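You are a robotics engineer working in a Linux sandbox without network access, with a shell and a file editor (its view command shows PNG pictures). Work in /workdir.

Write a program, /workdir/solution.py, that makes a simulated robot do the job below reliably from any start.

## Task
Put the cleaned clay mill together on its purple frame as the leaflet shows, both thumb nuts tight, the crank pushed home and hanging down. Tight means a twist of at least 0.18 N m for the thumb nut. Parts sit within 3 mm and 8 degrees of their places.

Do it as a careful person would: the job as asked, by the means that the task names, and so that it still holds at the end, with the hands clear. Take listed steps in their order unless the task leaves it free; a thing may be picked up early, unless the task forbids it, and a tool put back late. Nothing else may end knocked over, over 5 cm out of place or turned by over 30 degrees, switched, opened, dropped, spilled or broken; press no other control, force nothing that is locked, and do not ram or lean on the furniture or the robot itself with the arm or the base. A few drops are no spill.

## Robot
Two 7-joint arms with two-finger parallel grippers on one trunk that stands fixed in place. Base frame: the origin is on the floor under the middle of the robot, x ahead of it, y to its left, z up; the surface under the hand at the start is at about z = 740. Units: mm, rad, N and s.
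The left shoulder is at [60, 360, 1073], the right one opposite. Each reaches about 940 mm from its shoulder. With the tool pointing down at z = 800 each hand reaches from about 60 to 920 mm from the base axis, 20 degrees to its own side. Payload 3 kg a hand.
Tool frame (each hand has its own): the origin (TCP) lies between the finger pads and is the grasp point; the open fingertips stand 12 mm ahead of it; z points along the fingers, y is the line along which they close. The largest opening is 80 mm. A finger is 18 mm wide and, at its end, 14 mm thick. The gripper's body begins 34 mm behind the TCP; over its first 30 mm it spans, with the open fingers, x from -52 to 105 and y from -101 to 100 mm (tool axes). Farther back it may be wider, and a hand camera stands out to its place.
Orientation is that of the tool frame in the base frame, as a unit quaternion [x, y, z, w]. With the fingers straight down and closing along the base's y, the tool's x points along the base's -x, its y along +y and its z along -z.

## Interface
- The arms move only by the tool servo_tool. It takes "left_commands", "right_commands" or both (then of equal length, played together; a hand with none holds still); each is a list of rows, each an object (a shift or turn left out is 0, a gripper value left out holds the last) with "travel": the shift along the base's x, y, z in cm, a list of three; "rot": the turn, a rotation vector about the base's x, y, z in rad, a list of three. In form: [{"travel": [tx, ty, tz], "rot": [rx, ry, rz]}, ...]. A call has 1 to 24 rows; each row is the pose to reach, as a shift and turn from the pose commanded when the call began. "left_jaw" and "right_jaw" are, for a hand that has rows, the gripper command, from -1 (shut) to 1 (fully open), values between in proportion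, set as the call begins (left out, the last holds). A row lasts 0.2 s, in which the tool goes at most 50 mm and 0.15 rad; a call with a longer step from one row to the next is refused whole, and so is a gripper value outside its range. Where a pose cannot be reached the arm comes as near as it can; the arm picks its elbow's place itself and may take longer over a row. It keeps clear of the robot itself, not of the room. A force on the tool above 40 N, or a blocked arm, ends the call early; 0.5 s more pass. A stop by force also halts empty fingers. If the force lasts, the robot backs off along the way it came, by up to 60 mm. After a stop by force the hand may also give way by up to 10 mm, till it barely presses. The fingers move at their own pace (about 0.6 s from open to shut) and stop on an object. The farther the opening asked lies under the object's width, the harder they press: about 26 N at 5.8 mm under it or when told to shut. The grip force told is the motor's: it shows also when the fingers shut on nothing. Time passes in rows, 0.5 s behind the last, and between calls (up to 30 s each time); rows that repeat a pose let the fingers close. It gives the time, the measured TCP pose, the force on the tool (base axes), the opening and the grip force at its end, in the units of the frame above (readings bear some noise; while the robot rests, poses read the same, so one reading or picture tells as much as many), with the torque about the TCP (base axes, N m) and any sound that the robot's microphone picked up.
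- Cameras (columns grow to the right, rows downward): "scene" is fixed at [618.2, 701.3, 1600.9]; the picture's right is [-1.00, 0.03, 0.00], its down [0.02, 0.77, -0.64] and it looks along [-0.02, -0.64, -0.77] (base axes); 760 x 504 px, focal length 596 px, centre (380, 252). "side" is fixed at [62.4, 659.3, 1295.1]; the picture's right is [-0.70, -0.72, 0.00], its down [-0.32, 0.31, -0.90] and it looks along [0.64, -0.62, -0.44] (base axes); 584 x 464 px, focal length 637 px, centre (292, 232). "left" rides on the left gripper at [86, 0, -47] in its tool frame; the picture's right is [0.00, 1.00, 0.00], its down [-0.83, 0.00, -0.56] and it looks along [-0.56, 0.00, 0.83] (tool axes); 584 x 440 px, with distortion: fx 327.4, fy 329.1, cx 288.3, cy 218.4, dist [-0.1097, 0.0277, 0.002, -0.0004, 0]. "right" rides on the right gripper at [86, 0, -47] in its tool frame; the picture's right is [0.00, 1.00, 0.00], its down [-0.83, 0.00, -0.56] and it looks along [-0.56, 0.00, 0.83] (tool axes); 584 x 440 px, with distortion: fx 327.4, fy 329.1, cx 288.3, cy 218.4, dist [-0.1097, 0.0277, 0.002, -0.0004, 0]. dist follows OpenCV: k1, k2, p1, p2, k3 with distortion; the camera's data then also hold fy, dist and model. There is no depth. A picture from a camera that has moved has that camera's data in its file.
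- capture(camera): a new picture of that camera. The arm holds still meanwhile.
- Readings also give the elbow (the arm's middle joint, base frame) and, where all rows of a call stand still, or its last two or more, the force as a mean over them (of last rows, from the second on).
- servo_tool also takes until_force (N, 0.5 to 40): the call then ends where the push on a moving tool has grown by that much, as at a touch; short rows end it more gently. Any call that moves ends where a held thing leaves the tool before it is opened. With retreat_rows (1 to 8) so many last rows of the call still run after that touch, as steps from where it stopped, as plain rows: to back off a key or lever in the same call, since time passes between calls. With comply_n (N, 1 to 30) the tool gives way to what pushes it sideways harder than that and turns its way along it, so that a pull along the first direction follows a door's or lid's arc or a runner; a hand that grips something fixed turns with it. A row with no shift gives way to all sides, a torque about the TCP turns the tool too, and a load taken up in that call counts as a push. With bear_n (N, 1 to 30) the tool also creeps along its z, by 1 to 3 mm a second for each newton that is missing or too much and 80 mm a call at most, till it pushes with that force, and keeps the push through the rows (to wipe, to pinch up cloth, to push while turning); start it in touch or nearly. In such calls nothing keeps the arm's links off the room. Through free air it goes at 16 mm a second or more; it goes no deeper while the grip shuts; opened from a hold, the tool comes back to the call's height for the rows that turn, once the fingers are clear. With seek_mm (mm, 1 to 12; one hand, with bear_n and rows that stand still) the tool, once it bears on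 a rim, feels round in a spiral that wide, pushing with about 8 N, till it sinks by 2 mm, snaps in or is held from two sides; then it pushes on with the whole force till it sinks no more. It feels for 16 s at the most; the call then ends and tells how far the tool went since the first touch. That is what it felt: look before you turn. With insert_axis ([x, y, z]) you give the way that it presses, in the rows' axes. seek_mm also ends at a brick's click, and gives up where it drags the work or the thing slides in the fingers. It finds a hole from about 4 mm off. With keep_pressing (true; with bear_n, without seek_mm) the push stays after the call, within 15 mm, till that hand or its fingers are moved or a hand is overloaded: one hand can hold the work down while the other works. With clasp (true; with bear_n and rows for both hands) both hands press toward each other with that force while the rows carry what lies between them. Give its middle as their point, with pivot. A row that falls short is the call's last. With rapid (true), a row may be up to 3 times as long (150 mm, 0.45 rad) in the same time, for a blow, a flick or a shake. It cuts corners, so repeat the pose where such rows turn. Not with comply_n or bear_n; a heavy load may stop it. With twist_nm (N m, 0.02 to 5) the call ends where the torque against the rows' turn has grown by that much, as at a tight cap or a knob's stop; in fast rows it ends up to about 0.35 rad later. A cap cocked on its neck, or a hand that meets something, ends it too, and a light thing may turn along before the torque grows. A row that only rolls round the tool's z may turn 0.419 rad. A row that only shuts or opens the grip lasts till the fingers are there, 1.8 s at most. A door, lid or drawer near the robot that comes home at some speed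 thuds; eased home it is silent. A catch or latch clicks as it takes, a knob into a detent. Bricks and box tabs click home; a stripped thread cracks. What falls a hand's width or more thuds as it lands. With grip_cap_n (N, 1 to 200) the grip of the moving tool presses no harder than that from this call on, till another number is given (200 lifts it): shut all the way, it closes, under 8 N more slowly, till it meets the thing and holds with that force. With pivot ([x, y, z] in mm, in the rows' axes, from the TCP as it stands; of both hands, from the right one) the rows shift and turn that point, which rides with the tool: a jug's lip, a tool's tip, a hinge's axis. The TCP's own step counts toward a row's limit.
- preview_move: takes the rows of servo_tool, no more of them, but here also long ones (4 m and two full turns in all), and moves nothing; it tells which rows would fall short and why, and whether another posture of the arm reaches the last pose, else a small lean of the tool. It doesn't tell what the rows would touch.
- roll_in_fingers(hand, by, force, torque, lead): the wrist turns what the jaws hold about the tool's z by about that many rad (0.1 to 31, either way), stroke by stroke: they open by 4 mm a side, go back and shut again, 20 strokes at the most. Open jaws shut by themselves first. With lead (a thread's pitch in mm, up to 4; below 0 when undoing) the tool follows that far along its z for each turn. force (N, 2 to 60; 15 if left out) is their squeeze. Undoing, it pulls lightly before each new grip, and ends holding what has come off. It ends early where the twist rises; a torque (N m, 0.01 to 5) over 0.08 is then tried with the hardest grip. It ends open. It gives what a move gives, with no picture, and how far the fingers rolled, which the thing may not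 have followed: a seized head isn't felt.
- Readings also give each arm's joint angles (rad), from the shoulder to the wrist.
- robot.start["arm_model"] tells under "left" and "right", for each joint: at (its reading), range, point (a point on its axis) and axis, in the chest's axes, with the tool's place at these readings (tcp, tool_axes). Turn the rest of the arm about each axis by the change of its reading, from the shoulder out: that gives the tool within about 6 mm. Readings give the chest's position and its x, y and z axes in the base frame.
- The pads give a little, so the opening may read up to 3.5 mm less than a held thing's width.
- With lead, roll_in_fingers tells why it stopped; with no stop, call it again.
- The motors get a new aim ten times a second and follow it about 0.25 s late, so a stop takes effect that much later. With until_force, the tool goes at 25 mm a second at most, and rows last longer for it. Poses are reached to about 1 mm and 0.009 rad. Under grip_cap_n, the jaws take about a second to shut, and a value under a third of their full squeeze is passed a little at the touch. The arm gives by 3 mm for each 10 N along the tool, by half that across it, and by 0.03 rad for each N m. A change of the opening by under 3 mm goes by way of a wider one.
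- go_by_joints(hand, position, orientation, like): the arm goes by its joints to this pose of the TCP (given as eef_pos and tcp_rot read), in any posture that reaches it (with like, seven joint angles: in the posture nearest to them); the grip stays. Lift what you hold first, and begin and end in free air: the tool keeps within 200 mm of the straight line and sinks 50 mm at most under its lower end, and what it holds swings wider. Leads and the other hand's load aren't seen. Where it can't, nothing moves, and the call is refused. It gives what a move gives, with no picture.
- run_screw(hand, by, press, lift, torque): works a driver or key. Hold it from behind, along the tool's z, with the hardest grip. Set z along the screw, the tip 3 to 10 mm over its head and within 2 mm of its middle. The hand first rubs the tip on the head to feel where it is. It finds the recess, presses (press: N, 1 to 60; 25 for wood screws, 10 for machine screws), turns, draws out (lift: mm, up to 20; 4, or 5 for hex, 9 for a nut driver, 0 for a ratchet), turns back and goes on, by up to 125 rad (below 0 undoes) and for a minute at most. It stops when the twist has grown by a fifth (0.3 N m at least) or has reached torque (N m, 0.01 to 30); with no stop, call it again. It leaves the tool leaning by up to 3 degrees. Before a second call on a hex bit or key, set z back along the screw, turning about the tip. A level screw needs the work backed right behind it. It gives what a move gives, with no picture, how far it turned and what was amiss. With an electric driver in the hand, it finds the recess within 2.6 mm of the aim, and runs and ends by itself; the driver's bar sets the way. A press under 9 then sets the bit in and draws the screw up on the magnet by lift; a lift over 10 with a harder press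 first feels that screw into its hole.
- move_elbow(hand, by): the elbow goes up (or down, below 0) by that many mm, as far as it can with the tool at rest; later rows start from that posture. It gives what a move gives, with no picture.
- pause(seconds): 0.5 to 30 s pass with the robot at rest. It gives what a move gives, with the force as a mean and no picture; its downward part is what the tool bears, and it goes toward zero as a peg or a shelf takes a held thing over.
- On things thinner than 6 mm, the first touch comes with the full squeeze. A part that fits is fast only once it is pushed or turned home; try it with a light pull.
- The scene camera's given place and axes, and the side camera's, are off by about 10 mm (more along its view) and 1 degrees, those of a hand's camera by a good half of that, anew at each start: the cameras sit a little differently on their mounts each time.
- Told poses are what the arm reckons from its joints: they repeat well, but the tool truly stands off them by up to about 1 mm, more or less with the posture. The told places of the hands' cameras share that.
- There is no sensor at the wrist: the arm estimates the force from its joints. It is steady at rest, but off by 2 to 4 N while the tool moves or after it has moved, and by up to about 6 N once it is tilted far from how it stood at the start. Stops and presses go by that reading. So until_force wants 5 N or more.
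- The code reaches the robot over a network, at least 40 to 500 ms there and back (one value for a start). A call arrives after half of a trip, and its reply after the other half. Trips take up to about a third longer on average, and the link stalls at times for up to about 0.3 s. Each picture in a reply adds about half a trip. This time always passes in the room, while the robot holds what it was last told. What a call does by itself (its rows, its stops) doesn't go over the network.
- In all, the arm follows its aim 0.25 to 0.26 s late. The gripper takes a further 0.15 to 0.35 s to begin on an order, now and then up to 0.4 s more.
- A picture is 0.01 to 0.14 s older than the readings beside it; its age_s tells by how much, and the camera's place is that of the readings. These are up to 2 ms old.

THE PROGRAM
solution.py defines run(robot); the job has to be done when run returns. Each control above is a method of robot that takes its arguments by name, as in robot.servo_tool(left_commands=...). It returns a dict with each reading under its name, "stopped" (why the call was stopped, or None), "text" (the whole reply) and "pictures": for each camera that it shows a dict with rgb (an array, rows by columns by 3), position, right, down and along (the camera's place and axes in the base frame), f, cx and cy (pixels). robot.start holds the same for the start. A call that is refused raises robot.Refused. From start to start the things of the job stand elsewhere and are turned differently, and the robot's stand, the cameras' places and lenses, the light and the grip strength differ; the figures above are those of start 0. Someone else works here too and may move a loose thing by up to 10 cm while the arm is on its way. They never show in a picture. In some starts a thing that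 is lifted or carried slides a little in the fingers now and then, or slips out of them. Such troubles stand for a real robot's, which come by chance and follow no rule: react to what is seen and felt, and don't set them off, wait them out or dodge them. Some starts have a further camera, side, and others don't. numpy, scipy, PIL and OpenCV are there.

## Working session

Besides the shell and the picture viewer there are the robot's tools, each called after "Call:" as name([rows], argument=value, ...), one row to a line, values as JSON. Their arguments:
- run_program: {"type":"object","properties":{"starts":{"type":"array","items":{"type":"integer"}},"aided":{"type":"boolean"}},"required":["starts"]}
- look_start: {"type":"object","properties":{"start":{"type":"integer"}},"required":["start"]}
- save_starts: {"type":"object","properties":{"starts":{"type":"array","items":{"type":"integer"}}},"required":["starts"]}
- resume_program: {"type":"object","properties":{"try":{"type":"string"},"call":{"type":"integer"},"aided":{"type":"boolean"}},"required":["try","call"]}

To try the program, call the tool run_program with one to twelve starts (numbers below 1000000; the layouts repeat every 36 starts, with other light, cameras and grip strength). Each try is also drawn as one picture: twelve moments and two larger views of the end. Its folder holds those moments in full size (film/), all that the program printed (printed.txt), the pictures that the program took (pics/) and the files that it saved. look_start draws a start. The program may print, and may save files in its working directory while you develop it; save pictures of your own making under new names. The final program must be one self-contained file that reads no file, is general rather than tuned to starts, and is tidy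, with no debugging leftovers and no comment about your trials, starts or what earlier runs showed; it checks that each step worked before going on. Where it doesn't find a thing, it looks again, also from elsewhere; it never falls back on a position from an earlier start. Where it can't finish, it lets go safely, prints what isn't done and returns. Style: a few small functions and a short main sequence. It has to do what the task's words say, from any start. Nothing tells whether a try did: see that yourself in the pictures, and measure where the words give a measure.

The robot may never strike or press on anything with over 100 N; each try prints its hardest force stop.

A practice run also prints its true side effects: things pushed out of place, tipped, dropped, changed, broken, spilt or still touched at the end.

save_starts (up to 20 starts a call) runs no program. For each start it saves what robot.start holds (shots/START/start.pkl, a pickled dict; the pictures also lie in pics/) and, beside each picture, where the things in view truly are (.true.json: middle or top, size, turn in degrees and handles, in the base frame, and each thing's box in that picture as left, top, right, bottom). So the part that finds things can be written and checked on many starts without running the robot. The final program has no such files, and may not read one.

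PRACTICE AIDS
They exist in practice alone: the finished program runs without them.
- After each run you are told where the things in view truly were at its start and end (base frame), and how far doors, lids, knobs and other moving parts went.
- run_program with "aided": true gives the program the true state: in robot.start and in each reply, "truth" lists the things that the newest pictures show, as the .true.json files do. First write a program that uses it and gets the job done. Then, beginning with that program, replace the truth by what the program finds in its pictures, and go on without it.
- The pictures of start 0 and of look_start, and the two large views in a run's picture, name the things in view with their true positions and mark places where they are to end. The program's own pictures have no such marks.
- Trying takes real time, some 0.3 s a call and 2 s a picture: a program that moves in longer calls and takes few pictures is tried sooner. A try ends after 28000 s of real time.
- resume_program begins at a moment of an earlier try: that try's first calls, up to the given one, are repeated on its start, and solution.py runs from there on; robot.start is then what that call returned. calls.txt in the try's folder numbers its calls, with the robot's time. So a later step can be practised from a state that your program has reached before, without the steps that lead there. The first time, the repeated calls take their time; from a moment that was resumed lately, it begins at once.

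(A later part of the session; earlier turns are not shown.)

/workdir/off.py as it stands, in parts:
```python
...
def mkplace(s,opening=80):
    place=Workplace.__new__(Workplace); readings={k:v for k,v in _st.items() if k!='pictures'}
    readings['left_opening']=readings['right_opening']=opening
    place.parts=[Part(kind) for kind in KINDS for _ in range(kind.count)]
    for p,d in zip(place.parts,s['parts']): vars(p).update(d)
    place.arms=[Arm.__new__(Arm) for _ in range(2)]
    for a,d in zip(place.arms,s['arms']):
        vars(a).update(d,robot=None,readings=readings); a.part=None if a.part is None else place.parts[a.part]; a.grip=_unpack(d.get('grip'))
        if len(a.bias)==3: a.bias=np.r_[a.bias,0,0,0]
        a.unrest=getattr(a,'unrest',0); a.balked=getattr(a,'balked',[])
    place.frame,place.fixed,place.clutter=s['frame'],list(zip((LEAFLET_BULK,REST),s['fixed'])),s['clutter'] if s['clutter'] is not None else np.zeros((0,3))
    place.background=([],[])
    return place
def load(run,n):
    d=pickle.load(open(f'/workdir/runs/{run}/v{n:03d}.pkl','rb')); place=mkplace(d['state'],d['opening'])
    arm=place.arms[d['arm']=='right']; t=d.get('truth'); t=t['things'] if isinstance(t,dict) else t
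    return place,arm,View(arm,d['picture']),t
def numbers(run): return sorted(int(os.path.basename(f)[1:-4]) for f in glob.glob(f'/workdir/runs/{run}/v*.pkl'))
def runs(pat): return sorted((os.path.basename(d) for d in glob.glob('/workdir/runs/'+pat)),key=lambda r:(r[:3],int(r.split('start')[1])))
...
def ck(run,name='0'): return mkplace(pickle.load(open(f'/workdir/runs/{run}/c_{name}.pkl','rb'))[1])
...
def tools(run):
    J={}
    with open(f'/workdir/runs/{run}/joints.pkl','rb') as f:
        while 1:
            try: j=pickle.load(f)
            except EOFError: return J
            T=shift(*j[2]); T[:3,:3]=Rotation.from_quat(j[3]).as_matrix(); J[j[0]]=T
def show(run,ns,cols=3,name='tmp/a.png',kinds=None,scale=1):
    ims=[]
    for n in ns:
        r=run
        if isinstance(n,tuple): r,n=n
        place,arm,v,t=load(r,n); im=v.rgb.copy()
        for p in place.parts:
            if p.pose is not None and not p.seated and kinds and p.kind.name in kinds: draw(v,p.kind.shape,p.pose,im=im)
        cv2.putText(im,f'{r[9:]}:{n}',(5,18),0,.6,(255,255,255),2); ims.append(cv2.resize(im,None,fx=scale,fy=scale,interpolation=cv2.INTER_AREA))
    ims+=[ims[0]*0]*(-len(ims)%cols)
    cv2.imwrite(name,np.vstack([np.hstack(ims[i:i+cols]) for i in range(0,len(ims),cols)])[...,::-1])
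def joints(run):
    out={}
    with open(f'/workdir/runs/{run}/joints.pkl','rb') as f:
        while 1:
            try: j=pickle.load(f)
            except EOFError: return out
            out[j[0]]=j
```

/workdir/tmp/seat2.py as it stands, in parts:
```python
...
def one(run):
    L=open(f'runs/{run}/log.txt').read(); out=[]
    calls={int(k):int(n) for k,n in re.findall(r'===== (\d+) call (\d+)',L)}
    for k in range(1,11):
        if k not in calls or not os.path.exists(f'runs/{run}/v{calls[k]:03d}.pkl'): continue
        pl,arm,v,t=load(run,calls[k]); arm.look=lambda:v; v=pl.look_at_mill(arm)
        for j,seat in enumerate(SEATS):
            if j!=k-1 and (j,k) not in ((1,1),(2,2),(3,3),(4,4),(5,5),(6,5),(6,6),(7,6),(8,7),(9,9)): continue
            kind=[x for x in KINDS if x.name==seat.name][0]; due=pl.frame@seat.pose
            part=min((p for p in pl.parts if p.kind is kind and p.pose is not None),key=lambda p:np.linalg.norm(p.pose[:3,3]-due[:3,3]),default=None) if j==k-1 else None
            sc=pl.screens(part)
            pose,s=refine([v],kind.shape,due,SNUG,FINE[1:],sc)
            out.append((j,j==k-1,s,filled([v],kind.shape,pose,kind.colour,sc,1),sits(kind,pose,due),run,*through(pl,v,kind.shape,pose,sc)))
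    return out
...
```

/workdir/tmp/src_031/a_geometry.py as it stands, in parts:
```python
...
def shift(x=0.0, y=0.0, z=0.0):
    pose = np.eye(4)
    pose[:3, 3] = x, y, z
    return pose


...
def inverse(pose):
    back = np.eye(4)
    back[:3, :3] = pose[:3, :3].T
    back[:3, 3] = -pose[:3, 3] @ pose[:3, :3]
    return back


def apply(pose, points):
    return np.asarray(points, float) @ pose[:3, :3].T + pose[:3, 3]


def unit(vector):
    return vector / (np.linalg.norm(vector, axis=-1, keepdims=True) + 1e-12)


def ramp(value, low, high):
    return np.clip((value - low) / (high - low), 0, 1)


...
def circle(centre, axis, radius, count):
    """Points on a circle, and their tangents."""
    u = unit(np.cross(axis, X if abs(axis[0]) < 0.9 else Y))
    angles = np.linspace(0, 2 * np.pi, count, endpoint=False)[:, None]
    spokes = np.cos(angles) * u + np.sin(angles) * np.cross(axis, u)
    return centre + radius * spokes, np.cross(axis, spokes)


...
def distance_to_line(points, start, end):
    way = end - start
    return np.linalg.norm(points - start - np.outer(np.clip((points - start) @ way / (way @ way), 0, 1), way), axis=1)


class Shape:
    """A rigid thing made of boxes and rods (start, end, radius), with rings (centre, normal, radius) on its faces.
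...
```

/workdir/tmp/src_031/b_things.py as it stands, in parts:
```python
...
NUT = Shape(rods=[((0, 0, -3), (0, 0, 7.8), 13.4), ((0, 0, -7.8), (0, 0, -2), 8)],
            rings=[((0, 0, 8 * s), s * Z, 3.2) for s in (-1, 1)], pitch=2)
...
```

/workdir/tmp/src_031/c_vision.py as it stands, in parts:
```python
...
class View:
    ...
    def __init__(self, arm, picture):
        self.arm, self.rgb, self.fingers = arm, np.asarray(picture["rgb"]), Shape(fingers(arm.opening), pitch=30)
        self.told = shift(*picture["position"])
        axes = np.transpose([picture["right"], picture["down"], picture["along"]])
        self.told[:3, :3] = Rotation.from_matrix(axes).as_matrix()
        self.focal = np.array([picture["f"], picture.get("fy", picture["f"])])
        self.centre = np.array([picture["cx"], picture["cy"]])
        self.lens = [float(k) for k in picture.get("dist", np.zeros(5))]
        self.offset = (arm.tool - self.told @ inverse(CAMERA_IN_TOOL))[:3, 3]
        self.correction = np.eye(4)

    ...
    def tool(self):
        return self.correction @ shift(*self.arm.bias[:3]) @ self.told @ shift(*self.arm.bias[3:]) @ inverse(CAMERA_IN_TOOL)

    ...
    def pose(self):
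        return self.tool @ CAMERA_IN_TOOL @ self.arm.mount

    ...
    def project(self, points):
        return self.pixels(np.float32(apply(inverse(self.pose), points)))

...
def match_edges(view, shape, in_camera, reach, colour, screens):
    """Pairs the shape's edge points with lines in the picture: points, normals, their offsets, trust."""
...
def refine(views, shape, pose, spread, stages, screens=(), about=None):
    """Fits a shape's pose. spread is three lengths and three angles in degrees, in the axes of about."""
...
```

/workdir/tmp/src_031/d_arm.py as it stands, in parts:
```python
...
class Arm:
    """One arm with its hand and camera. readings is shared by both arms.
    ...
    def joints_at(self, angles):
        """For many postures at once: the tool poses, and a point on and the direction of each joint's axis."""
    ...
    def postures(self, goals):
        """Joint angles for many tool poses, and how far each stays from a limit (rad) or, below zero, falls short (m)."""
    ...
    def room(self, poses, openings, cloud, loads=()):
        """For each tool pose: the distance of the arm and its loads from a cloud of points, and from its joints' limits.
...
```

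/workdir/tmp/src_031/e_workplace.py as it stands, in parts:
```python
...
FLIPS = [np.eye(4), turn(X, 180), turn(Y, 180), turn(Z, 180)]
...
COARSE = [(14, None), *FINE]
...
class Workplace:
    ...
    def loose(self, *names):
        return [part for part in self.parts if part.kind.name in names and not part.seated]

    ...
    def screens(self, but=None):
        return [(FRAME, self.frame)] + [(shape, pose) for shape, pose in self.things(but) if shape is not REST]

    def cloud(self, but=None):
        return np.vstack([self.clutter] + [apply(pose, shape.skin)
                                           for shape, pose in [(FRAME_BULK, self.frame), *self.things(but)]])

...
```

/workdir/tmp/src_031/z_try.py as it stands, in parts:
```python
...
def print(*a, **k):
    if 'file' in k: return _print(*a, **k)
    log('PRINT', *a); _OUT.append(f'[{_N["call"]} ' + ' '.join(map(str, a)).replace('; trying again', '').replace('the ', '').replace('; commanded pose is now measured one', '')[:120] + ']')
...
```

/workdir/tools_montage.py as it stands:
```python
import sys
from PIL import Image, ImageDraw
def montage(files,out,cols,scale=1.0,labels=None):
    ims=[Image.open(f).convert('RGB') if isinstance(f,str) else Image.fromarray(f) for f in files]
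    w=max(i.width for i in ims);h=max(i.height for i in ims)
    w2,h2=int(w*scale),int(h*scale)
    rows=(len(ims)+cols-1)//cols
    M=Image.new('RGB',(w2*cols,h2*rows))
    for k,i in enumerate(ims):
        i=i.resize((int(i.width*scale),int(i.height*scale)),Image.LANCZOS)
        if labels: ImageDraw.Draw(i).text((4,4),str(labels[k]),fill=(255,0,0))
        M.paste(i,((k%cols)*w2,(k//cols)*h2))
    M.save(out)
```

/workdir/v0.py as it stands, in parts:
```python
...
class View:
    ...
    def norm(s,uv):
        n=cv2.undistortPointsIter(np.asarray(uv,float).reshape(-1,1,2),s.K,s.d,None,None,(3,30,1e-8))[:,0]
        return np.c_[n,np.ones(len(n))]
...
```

```bash
cd /workdir && cat > tmp/x.py <<'EOF'
from off import *
run='031_start403'; N=numbers(run); print([n for n in N if 380<n<800])
ims=[]
for n in [n for n in N if 386<n<420]:
    place,arm,v,t=load(run,n)
    p=arm.part or [q for q in place.loose('nut')][0]
    c=(v.tool@arm.held)[:3,3] if arm.part else (p.pose[:3,3] if p.pose is not None else p.seen)
    u=v.project([c])[0]
    im=np.pad(v.rgb,((80,80),(80,80),(0,0)))[int(u[1]):int(u[1])+160,int(u[0]):int(u[0])+160]
    im=cv2.resize(np.uint8(255*(im/255)**.6),(320,320)); cv2.putText(im,str(n),(5,18),0,.6,(255,255,0),2); ims.append(im)
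ims+=[ims[0]*0]*(-len(ims)%4)
cv2.imwrite('tmp/a.png',np.vstack([np.hstack(ims[i:i+4]) for i in range(0,len(ims),4)])[...,::-1])
EOF
python - < tmp/x.py
```

```text
[381, 384, 386, 388, 393, 400, 405, 407, 409, 417, 419]
```

View /workdir/tmp/a.png

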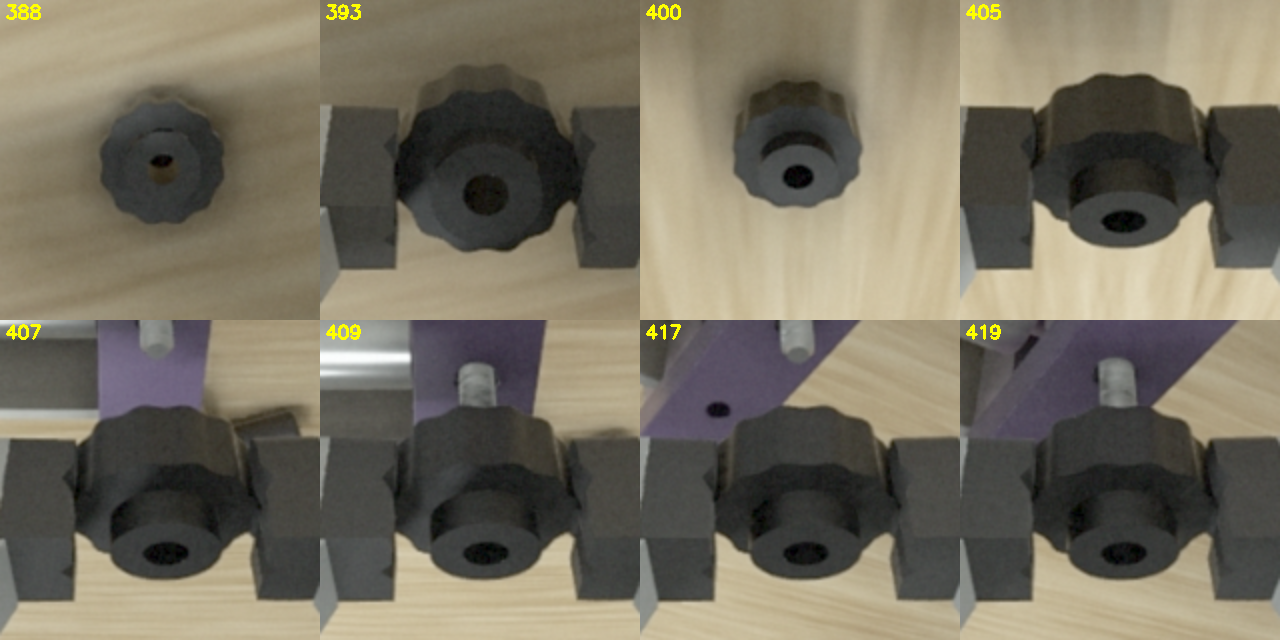

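```bash
cd /workdir && grep "FIND nut" runs/031_start403/log.txt | cut -c1-140; grep "v\(388\|400\) NUT" runs/031_start403/log.txt | cut -c1-150; cat > tmp/nuts.py <<'EOF'
from off import *
import re
cases=[]
for run in runs('02*')+runs('03*'):
    try: txt=open(f'runs/{run}/log.txt').read()
    except: continue
    seen={}
    for m in re.finditer(r'v(\d+) NUT sup (\S+).*at \[(.*?)\]',txt): seen.setdefault(int(m[1]),[]).append(np.array(m[3].split(),float))
    for n,l in seen.items():
        if len(l)!=1: continue
        try: place,arm,v,t=load(run,n)
        except Exception as e: continue
        ps=[p for p in place.loose('nut') if p.pose is not None]
        if not ps: continue
        p=min(ps,key=lambda p:np.linalg.norm(p.pose[:3,3]-l[0]))
        if abs(p.pose[2,2])<.9 or p.pose[2,3]>770: continue
        cases.append((run,n,place.parts.index(p)))
pickle.dump(cases,open('tmp/nutcases.pkl','wb')); print(len(cases))
EOF
time python - < tmp/nuts.py
```

```text
FIND nut [18, 20, 22, 24, 26, 28, 30, 32] rating 0.75 [546.2  237.79 747.97  -0.    -0.     0.  ]
FIND nut [18, 20, 22, 24, 26, 28, 30, 32] rating 0.69 [ 445.47 -138.99  747.94    0.      0.     -0.  ]
FIND nut [310, 312, 314, 316] rating 0.76 [ 906.68 -143.81  748.     76.08 -163.13   -0.  ]
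FIND nut [327, 330, 332] rating 0.71 [ 907.22 -143.81  748.01   76.07 -163.13   -0.  ]
FIND nut [341, 344, 346] rating 0.72 [ 907.16 -143.64  748.01   76.07 -163.13   -0.  ]
FIND nut [358, 361, 363] rating 0.71 [ 907.3  -143.59  748.01   76.08 -163.13   -0.  ]
FIND nut [381, 384, 386] rating 0.79 [ 874.28 -257.37  744.64  -24.38   -0.24 -176.19]
   v388 NUT sup 0.56 moved [-0.49 -0.26 -0.  ] [-0.  0.  0.] at [ 873.79 -257.63  744.63]
   v400 NUT sup 0.38 moved [ 1.19 -4.82 -0.  ] [ 0. -0.  0.] at [531.19 -64.82 748.  ]
243
real	0m4.588s
user	0m4.003s
sys	0m0.259s
```

```bash
cd /workdir && cat > tmp/nuts2.py <<'EOF'
from off import *
cases=pickle.load(open('tmp/nutcases.pkl','rb')); rows=[]; ims=[]
COLLAR=Shape(rings=[((0,0,-7.8),-Z,8)])
for run,n,i in cases:
    place,arm,v,t=load(run,n); p=place.parts[i]; sc=place.screens(p)
    base,_=refine([v],NUT,p.pose,(3,3,.05,.01,.01,2),COARSE,sc)
    res=[refine([v],NUT,shift(*base[:3,3])@f,(3,3,.05,.01,.01,2),COARSE,sc) for f in FLIPS[:2]]
    # ring supports
    rs=[]
    for (pose,_),z in zip(res,(8,-8)):
        pts,nrm,off,tr=match_edges(v,NUT,inverse(v.pose)@pose,2,None,sc)
        err=abs((v.project(apply(pose,pts))*nrm).sum(1)-off); w=ramp(-err,-1.6,-.8)*tr**.5
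        r=np.hypot(*pts[:,:2].T); a=r<4; b=(abs(r-8)<.1)&(pts[:,2]<-7)
        rs+=[w[a].mean() if a.any() else -1]
    rs+=[w[b].mean() if b.any() else -1]
    rows.append((p.pose[2,2]<0,res[0][1],res[1][1],*rs))
    u=v.project([base[:3,3]])[0]
    im=np.pad(v.rgb,((50,50),(50,50),(0,0)))[int(u[1]):int(u[1])+100,int(u[0]):int(u[0])+100]
    if im.shape[:2]!=(100,100): im=np.zeros((100,100,3),np.uint8)
    ims.append(np.uint8(255*(im/255)**.55))
rows=np.array(rows); pickle.dump((rows,ims),open('tmp/nutrows.pkl','wb'))
d=rows[:,2]-rows[:,1]; o=np.argsort(-d)[:60]; out=[]
for k in o:
    im=cv2.resize(ims[k],(130,130)); r=rows[k]
    cv2.putText(im,f'{k} {"F" if r[0] else ""} {r[1]:.2f} {r[2]:.2f}',(1,10),0,.38,(255,0,0)); cv2.putText(im,f'{r[3]:.2f} {r[4]:.2f} {r[5]:.2f}',(1,127),0,.38,(0,0,255)); out.append(im)
cv2.imwrite('tmp/a.png',np.vstack([np.hstack(out[i:i+12]) for i in range(0,len(out),12)])[...,::-1])
print(np.quantile(d,[0,.1,.5,.8,.9]).round(2).tolist())
EOF
time python - < tmp/nuts2.py
```

```text
[-0.48, -0.39, -0.29, -0.23, -0.21]
real	0m27.219s
user	0m27.158s
sys	0m0.147s
```

View /workdir/tmp/a.png

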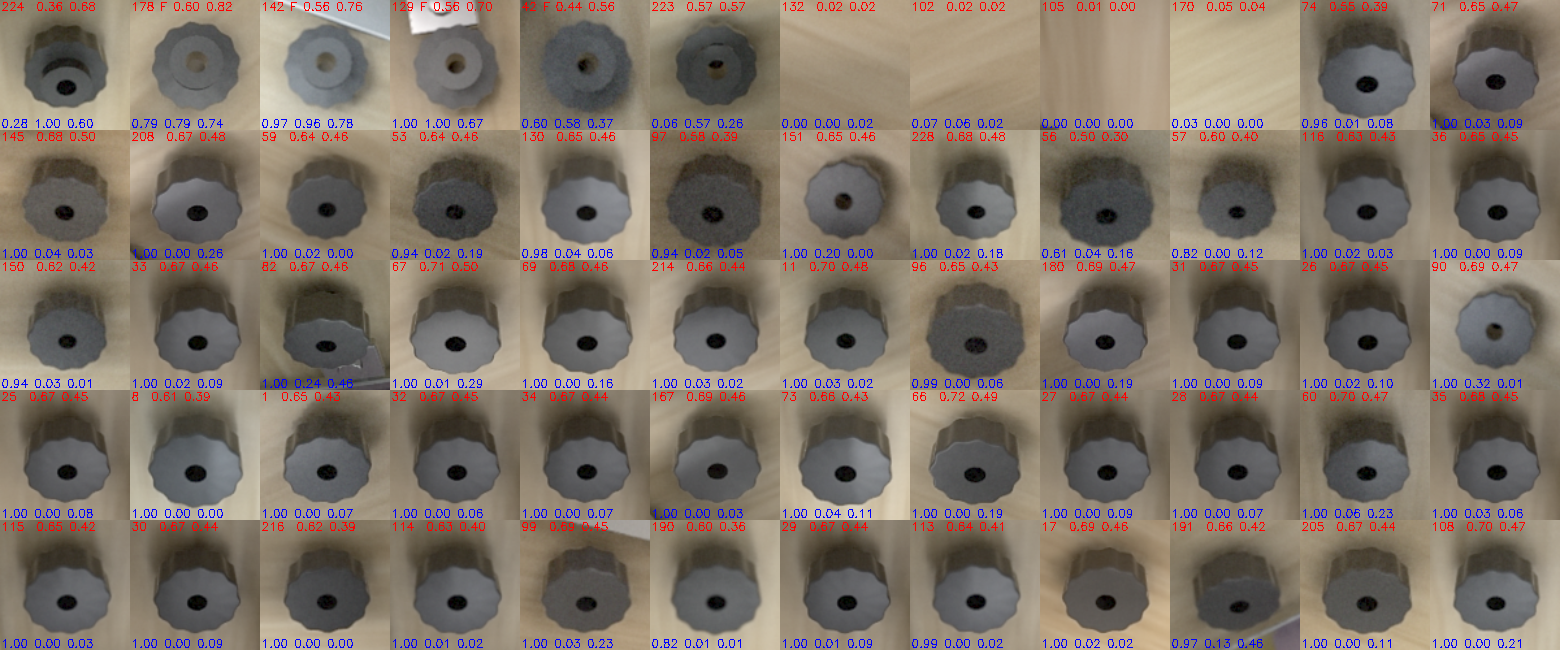

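```bash
cd /workdir && grep -l "hardest press" runs/0[23]*/log.txt | while read f; do echo "$f $(grep -m1 'hardest press' $f | cut -c1-400)"; grep -o "arm so far': '[0-9]* N" $f | tail -1; done; ./lg.sh 031_start403 317 323 250 | grep -v "^ v"; ./lg.sh 031_start403 347 354 250 | grep -v "^ v" | sed 's/hardest press of base trunk or arm so far/HP/'
```

```text
runs/031_start403/log.txt #335 t1015 r 20r [ 31.6  -4.8 -46.9] {'until_force': 8.0} -> [893.2, -170.0, 791.4] F [-0.1, -2.6, -0.1] M [0.04, 0.1, 0.45] o 7.8 0.0 {'stopped': 'stopped in row 16 (right hand): the arm was blocked (forearm on something outside); the commanded pose is now the measured one', 'the right forearm leant on something, up to 45 N': '', 'hardest press of base, trunk or arm so far': '44 N', 'stops so far
arm so far': '54 N
#317 t942 r 11r [97.8 -52.4 -139.7] {jaw: -0.98} -> [883.4 -162.0 863.1] o 0.0 34.6
#318 t944 r 5r [-0. 0.1 -44.9] {jaw: -0.98} -> [883.4 -162.2 818.9] o 0.0 35.0
#319 t948 r 20r [28.3 5. -49.] {uf: 8.0} -> [908.4 -158.4 777.4] o 0.0 34.7 {stopped: " 19 (right hand): touch
#320 t950 r 5r [3.1 1.7 -7.9] {uf: 10.0} -> [910.4 -156.3 775.4] o 0.0 34.5 {stopped: " 5 (right hand): touch
#321 t956 r 24r [1.1 -110.4 -2.5] {uf: 16} -> [911.9 -266.6 773.8] o 0.0 35.3
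#322 t958 r 5r [0. -20. 0.] {uf: 16} -> [912.2 -287.0 773.6] o 0.0 34.8
#323 t960 r 6r [-28.3 -4.9 46.9] -> [883.1 -291.8 820.7] o 0.0 35.0
===== lost323 call 323 cpu 165
#347 t1074 r 24r [-6.8 18.4 -91.3] {jaw: -1.0} -> [891.5 -188.0 969.5] o 0.0 35.2 {right OOR: row 6 (row 6: the arm is stretched; short by 4.0 mm and 0.105 rad) HP: 54 N stops so far: 3}
PRINT the right arm was stopped on its way: out of reach; trying again
#348 t1075 l 2r [0. 0. 0.] -> [399.9 470.1 1050.2] o 80.0 0.2 {HP: 54 N stops so far: 3}
#349 t1076 r 2r [0. 0. 10.5] -> [891.0 -188.8 981.2] o 0.0 34.5 {HP: 54 N stops so far: 3}
#350 t1105 r 12r [-13.1 31.9 -162.9] {jaw: -0.98} -> [878.7 -156.5 817.5] o 0.0 34.6 {HP: 54 N stops so far: 3}
#351 t1109 r 20r [29.1 -1.9 -48.6] {uf: 8.0} -> [904.4 -160.4 783.5] o 0.0 34.7 {stopped: 17 (right hand): the arm was blocked (forearm on something outside) the right forearm leant on something up to 45 N: HP: 
#352 t1111 r 8r [3.1 2.2 -14.7] {uf: 10.0} -> [903.2 -168.1 792.9] o 0.0 35.2 {stopped: 3 (right hand): the arm was blocked (forearm on something outside) the right forearm leant on something up to 45 N: HP: 54 
#353 t1117 r 24r [4.3 -98.9 -2.5] {uf: 16} -> [907.4 -266.6 791.1] o 0.0 34.7 {HP: 54 N stops so far: 5}
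#354 t1118 r 2r [0. -4.9 0.] {uf: 16} -> [907.8 -271.6 790.1] o 0.0 35.1 {HP: 54 N stops so far: 5}
```

```bash
cd /workdir && cat > tmp/x.py <<'EOF'
from off import *
run='031_start403'; J=joints(run); T=tools(run); place=ck(run,'lost323'); arm=place.arms[1]; cloud=place.cloud()
for k in (318,319,320,334,335,336,350,351,352,374,375,376):
    if k not in J: continue
    q=np.array(J[k][4]); m=arm.postures([T[k]])[0][0]
    out=[]
    for ang in (q,m):
        _,js,ax=arm.joints_at(ang[None]); elbow,wrist,across=js[0,3],js[0,5],ax[0,5]
        forearm=[wrist+28*across,wrist-75*across,(wrist+elbow)/2-20*across,elbow]
        links=[(*apply(T[k],[-160*Z,-235*Z]),52),*zip(forearm,forearm[1:],(63,63,80))]
        d=[distance_to_line(cloud,a,b)-r for a,b,r in links]
        out.append(([round(x.min()) for x in d],(cloud[np.min(d,0).argmin()]).round().tolist(),wrist.round().tolist()))
    print(k,T[k][:3,3],q.round(2).tolist(),m.round(2).tolist(),arm.room([T[k]],1,cloud)[0]); print('    ',out)
print(arm.model['range'].tolist())
EOF
python - < tmp/x.py; grep -n "^\(335\|351\)\b" runs/031_start403/calls.txt | cut -c1-200; ls runs/031_start403/film
```

```text
318 [ 883.4 -162.2  818.9] [-0.05, 1.18, 0.41, 1.12, -0.8, 0.41, -2.74] [0.22, 1.11, 0.01, 1.18, -0.13, 0.3, -3.07] [4.4]
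     [([75, 77, 77, 203], [800.0, -98.0, 856.0], [719.0, -234.0, 955.0]), ([75, 61, 98, 220], [703.0, -98.0, 856.0], [706.0, -208.0, 949.0])]
319 [ 908.4 -158.4  777.4] [0.02, 1.43, 0.46, 0.75, -0.72, 0.52, -2.89] [0.22, 1.37, 0.03, 0.8, -0.11, 0.44, -3.1] [7.9]
     [([47, 47, 60, 154], [806.0, -98.0, 856.0], [740.0, -218.0, 914.0]), ([47, 31, 78, 169], [726.0, -98.0, 856.0], [732.0, -202.0, 911.0])]
320 [ 910.4 -156.3  775.4] [0.04, 1.46, 0.47, 0.69, -0.7, 0.55, -2.93] [0.22, 1.4, 0.04, 0.74, -0.1, 0.48, -3.13] [9.1]
     [([45, 43, 60, 151], [731.0, -98.0, 856.0], [741.0, -216.0, 911.0]), ([45, 29, 78, 163], [726.0, -98.0, 856.0], [735.0, -200.0, 910.0])]
334 [ 873.1 -156.5  815.8] [0.35, 1.09, -0.16, 1.22, -0.43, 0.3, -2.3] [0.35, 1.09, -0.16, 1.22, -0.43, 0.3, -2.3] [11.9]
     [([48, 52, 124, 217], [756.0, -90.0, 865.0], [698.0, -195.0, 951.0]), ([48, 52, 123, 217], [756.0, -90.0, 865.0], [698.0, -197.0, 951.0])]
335 [ 893.2 -170.   791.4] [0.3, 1.22, -0.13, 1.05, -0.41, 0.34, -2.35] [0.31, 1.22, -0.14, 1.05, -0.38, 0.33, -2.36] [15.5]
     [([36, 41, 96, 194], [800.0, -98.0, 856.0], [716.0, -206.0, 925.0]), ([36, 39, 96, 193], [800.0, -98.0, 856.0], [715.0, -205.0, 924.0])]
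336 [ 896.9 -178.   785.2] [0.28, 1.24, -0.12, 1.02, -0.41, 0.34, -2.36] [0.3, 1.24, -0.14, 1.02, -0.38, 0.33, -2.38] [19.2]
     [([36, 43, 87, 191], [806.0, -98.0, 856.0], [719.0, -213.0, 918.0]), ([36, 41, 87, 191], [806.0, -98.0, 856.0], [718.0, -212.0, 917.0])]
350 [ 878.7 -156.5  817.5] [0.28, 1.11, -0.05, 1.17, -0.38, 0.36, -2.49] [0.3, 1.11, -0.09, 1.17, -0.32, 0.35, -2.52] [18.7]
     [([58, 56, 113, 217], [703.0, -98.0, 856.0], [706.0, -198.0, 955.0]), ([58, 54, 115, 216], [703.0, -98.0, 856.0], [705.0, -196.0, 955.0])]
351 [ 904.4 -160.4  783.5] [0.25, 1.32, -0.02, 0.87, -0.36, 0.44, -2.54] [0.27, 1.32, -0.07, 0.87, -0.27, 0.43, -2.58] [23.5]
     [([33, 31, 88, 178], [720.0, -98.0, 856.0], [729.0, -198.0, 919.0]), ([33, 28, 91, 177], [714.0, -98.0, 856.0], [728.0, -196.0, 918.0])]
352 [ 903.2 -168.1  792.9] [0.24, 1.27, -0.02, 0.93, -0.37, 0.41, -2.54] [0.27, 1.27, -0.07, 0.94, -0.28, 0.41, -2.58] [23.5]
     [([45, 42, 86, 189], [714.0, -98.0, 856.0], [727.0, -205.0, 928.0]), ([45, 39, 88, 187], [714.0, -98.0, 856.0], [726.0, -203.0, 927.0])]
374 [ 878.9 -140.6  819.1] [0.17, 1.12, 0.13, 1.17, -0.1, 0.31, -3.03] [0.2, 1.12, 0.09, 1.17, -0.02, 0.31, -3.07] [14.6]
     [([71, 57, 104, 216], [703.0, -98.0, 856.0], [705.0, -198.0, 949.0]), ([71, 55, 108, 215], [703.0, -98.0, 856.0], [704.0, -194.0, 950.0])]
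375 [ 906.8 -130.9  771.9] [0.2, 1.44, 0.14, 0.69, -0.1, 0.48, -3.05] [0.22, 1.43, 0.09, 0.69, -0.04, 0.47, -3.07] [11.8]
     [([32, 15, 91, 149], [726.0, -98.0, 856.0], [732.0, -186.0, 903.0]), ([32, 13, 94, 149], [726.0, -98.0, 856.0], [732.0, -184.0, 903.0])]
376 [ 878.9 -233.6  771.5] [-0.02, 1.18, 0.23, 1.22, -0.13, 0.23, -3.18] [0.04, 1.16, 0.15, 1.23, 0.06, 0.23, -3.3] [23.5]
     [([78, 41, 41, 172], [708.0, -388.0, 796.0], [702.0, -279.0, 902.0]), ([78, 42, 42, 177], [708.0, -388.0, 796.0], [701.0, -269.0, 904.0])]
[[-2.86234, 2.86234], [-1.72788, 1.72788], [-2.86234, 2.86234], [0.10472, 3.03687], [-2.86234, 2.86234], [-0.57596, 3.12414], [-3.64774, 2.07694]]
335:335 1014.6 s servo_tool
351:351 1109.2 s servo_tool
00_0s.png
01_124s.png
02_225s.png
03_483s.png
04_1015s.png
05_1465s.png
06_2020s.png
07_2484s.png
08_3392s.png
09_4632s.png
10_5132s.png
11_5756s.png
```

View /workdir/runs/031_start403/film/04_1015s.png

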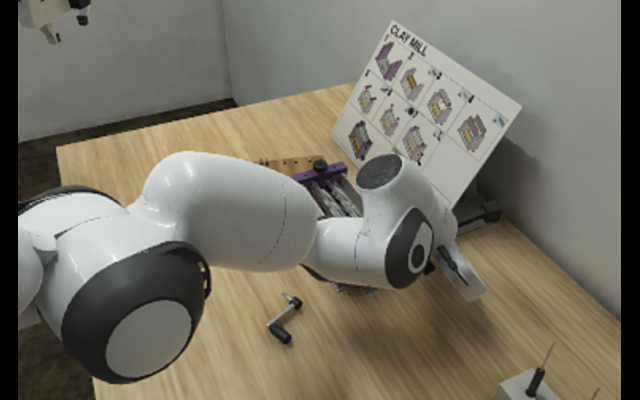

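```bash
cd /workdir && cat > tmp/x.py <<'EOF'
from off import *
run='031_start403'; J=joints(run); T=tools(run); place=ck(run,'lost323'); arm=place.arms[1]; cloud=place.cloud()
for k in (320,335,336,351,352,375,376):
    q=np.array(J[k][4]); _,js,ax=arm.joints_at(q[None]); elbow,wrist,across=js[0,3],js[0,5],ax[0,5]; fore=ax[0,4]; 
    fore=fore*np.sign(fore@(wrist-elbow)); third=np.cross(fore,across)
    L=(cloud-wrist)@np.array([across,fore,third]).T
    print(k,'across',across.round(2).tolist(),'fore',fore.round(2).tolist())
    for s in (1,-1):
        f=[wrist+28*s*across,wrist-75*s*across,(wrist+elbow)/2-20*s*across]
        d=np.min([distance_to_line(cloud,a,b) for a,b in zip(f,f[1:])],0); print('   ',s,round(d.min()),cloud[d.argmin()].round().tolist(),L[d.argmin()].round().tolist())
for a in place.arms: print(a.name,a.model['axis'].round(2).tolist(),a.model['at'].round(2).tolist())
EOF
python - < tmp/x.py; grep "^#\(335\|336\|351\|352\|375\) " runs/031_start403/log.txt | cut -c1-330
```

```text
320 across [-0.43, 0.89, -0.14] fore [0.82, 0.32, -0.48]
    1 106 [731.0, -98.0, 856.0] [117.0, 56.0, -14.0]
    -1 68 [708.0, -98.0, 856.0] [127.0, 37.0, -22.0]
335 across [-0.47, 0.78, -0.41] fore [0.76, 0.12, -0.63]
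    1 104 [703.0, -98.0, 856.0] [119.0, 47.0, 15.0]
    -1 66 [703.0, -98.0, 856.0] [119.0, 47.0, 15.0]
336 across [-0.46, 0.79, -0.41] fore [0.77, 0.12, -0.63]
    1 106 [708.0, -98.0, 856.0] [120.0, 45.0, 24.0]
    -1 67 [703.0, -98.0, 856.0] [123.0, 41.0, 21.0]
351 across [-0.42, 0.86, -0.3] fore [0.8, 0.19, -0.58]
    1 94 [720.0, -98.0, 856.0] [108.0, 48.0, -4.0]
    -1 54 [703.0, -98.0, 856.0] [116.0, 34.0, -11.0]
352 across [-0.42, 0.85, -0.31] fore [0.79, 0.17, -0.59]
    1 105 [714.0, -98.0, 856.0] [119.0, 51.0, -7.0]
    -1 66 [703.0, -98.0, 856.0] [124.0, 42.0, -13.0]
375 across [-0.27, 0.96, 0.05] fore [0.81, 0.26, -0.52]
    1 78 [726.0, -98.0, 856.0] [84.0, 41.0, -35.0]
    -1 53 [714.0, -98.0, 856.0] [87.0, 32.0, -41.0]
376 across [-0.17, 0.98, 0.12] fore [0.67, 0.2, -0.71]
    1 104 [708.0, -388.0, 796.0] [-120.0, 58.0, -73.0]
    -1 122 [703.0, -98.0, 856.0] [171.0, 70.0, -25.0]
left [[0.0, 0.0, -1.0], [0.02, 1.0, 0.0], [0.26, -0.01, -0.96], [0.04, 1.0, 0.01], [-0.86, 0.03, 0.52], [0.04, 1.0, 0.0], [-0.0, -0.0, 1.0]] [0.02, -0.27, 0.02, 2.38, 0.01, 1.03, 0.04]
right [[0.0, 0.0, 1.0], [-0.38, 0.93, 0.0], [-0.06, -0.02, 1.0], [-0.47, 0.88, -0.01], [0.77, 0.41, -0.5], [-0.47, 0.88, -0.0], [0.0, -0.0, -1.0]] [0.39, -0.06, 0.1, 2.15, 0.01, 1.05, 0.49]
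#335 t1015 r 20r [ 31.6  -4.8 -46.9] {'until_force': 8.0} -> [893.2, -170.0, 791.4] F [-0.1, -2.6, -0.1] M [0.04, 0.1, 0.45] o 7.8 0.0 {'stopped': 'stopped in row 16 (right hand): the arm was blocked (forearm on something outside); the commanded pose is now the measured one', 'the right forearm leant on something, up to 45 N': '
#336 t1018 r 13r [ 11.8   8.6 -22.6] {'until_force': 10.0} -> [896.9, -178.0, 785.2] F [0.0, -2.1, -0.1] M [0.12, 0.11, 0.36] o 7.8 0.0 {'stopped': 'stopped in row 9 (right hand): the arm was blocked (forearm on something outside); the commanded pose is now the measured one', 'the right forearm leant on something, up to 55 N': '
#351 t1109 r 20r [ 29.1  -1.9 -48.6] {'until_force': 8.0} -> [904.4, -160.4, 783.5] F [0.9, -2.7, -1.0] M [0.13, 0.04, 0.34] o 0.0 34.7 {'stopped': 'stopped in row 17 (right hand): the arm was blocked (forearm on something outside); the commanded pose is now the measured one', 'the right forearm leant on something, up to 45 N': 
#352 t1111 r 8r [  3.1   2.2 -14.7] {'until_force': 10.0} -> [903.2, -168.1, 792.9] F [1.1, -2.5, -0.3] M [0.08, 0.04, 0.26] o 0.0 35.2 {'stopped': 'stopped in row 3 (right hand): the arm was blocked (forearm on something outside); the commanded pose is now the measured one', 'the right forearm leant on something, up to 45 N': '
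#375 t1261 r 20r [ 27.1   9.9 -48.9] {'until_force': 8.0} -> [906.8, -130.9, 771.9] F [0.2, -2.1, 2.1] M [0.07, 0.25, 0.26] o 0.0 34.0 {'stopped': "stopped in row 20 (right hand): the force on the tool changed by as much as was asked; the commanded pose now lies on the row's line, as far along as the tool got", 'hardest press of
```

```bash
cd /workdir && cat > tmp/x.py <<'EOF'
from off import *
ims=[]
for s in sorted(glob.glob('shots/*/start.pkl')):
    st=pickle.load(open(s,'rb'))
    for cam in ('scene','side'):
        if cam not in st['pictures']: continue
        p=st['pictures'][cam]; R=np.array([p['right'],p['down'],p['along']])
        def pr(P):
            q=(np.atleast_2d(P)-p['position'])@R.T; return q[:,:2]/q[:,2:]*p['f']+(p['cx'],p['cy']),q[:,2]
        for name in ('left','right'):
            arm=Arm(None,name,st); _,js,ax=arm.joints_at(np.array([arm.angles])); elbow,wrist,across=js[0,3],js[0,5],ax[0,5]
            u,d=pr(wrist); u=u[0]; H,W=p['rgb'].shape[:2]
            side=abs(unit(wrist-p['position'])@across)
            if not(60<u[0]<W-60 and 50<u[1]<H-40) or side>.75: continue
            im=np.array(p['rgb']).copy()
            for t,col in ((0,(255,255,0)),(100,(0,255,0)),(-100,(255,0,0))): cv2.circle(im,tuple(np.int32(pr(wrist+t*across)[0][0])),3,col,-1)
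            r=int(220*p['f']/d[0]); im=np.pad(im,((r,r),(r,r),(0,0)))[int(u[1]):int(u[1])+2*r,int(u[0]):int(u[0])+2*r]
            im=cv2.resize(im,(300,300)); cv2.putText(im,name+' '+s.split('/')[1],(5,18),0,.6,(255,255,0),2); ims.append((name,side,im))
out=[]
for name in ('left','right'):
    l=[x[2] for x in sorted((x for x in ims if x[0]==name),key=lambda x:x[1])[:4]]; print(name,len(l)); out.append(np.hstack(l+[np.zeros((300,300,3),np.uint8)]*(4-len(l))))
cv2.imwrite('tmp/a.png',np.vstack(out)[...,::-1])
EOF
python - < tmp/x.py
```

```text
left 4
right 4
```

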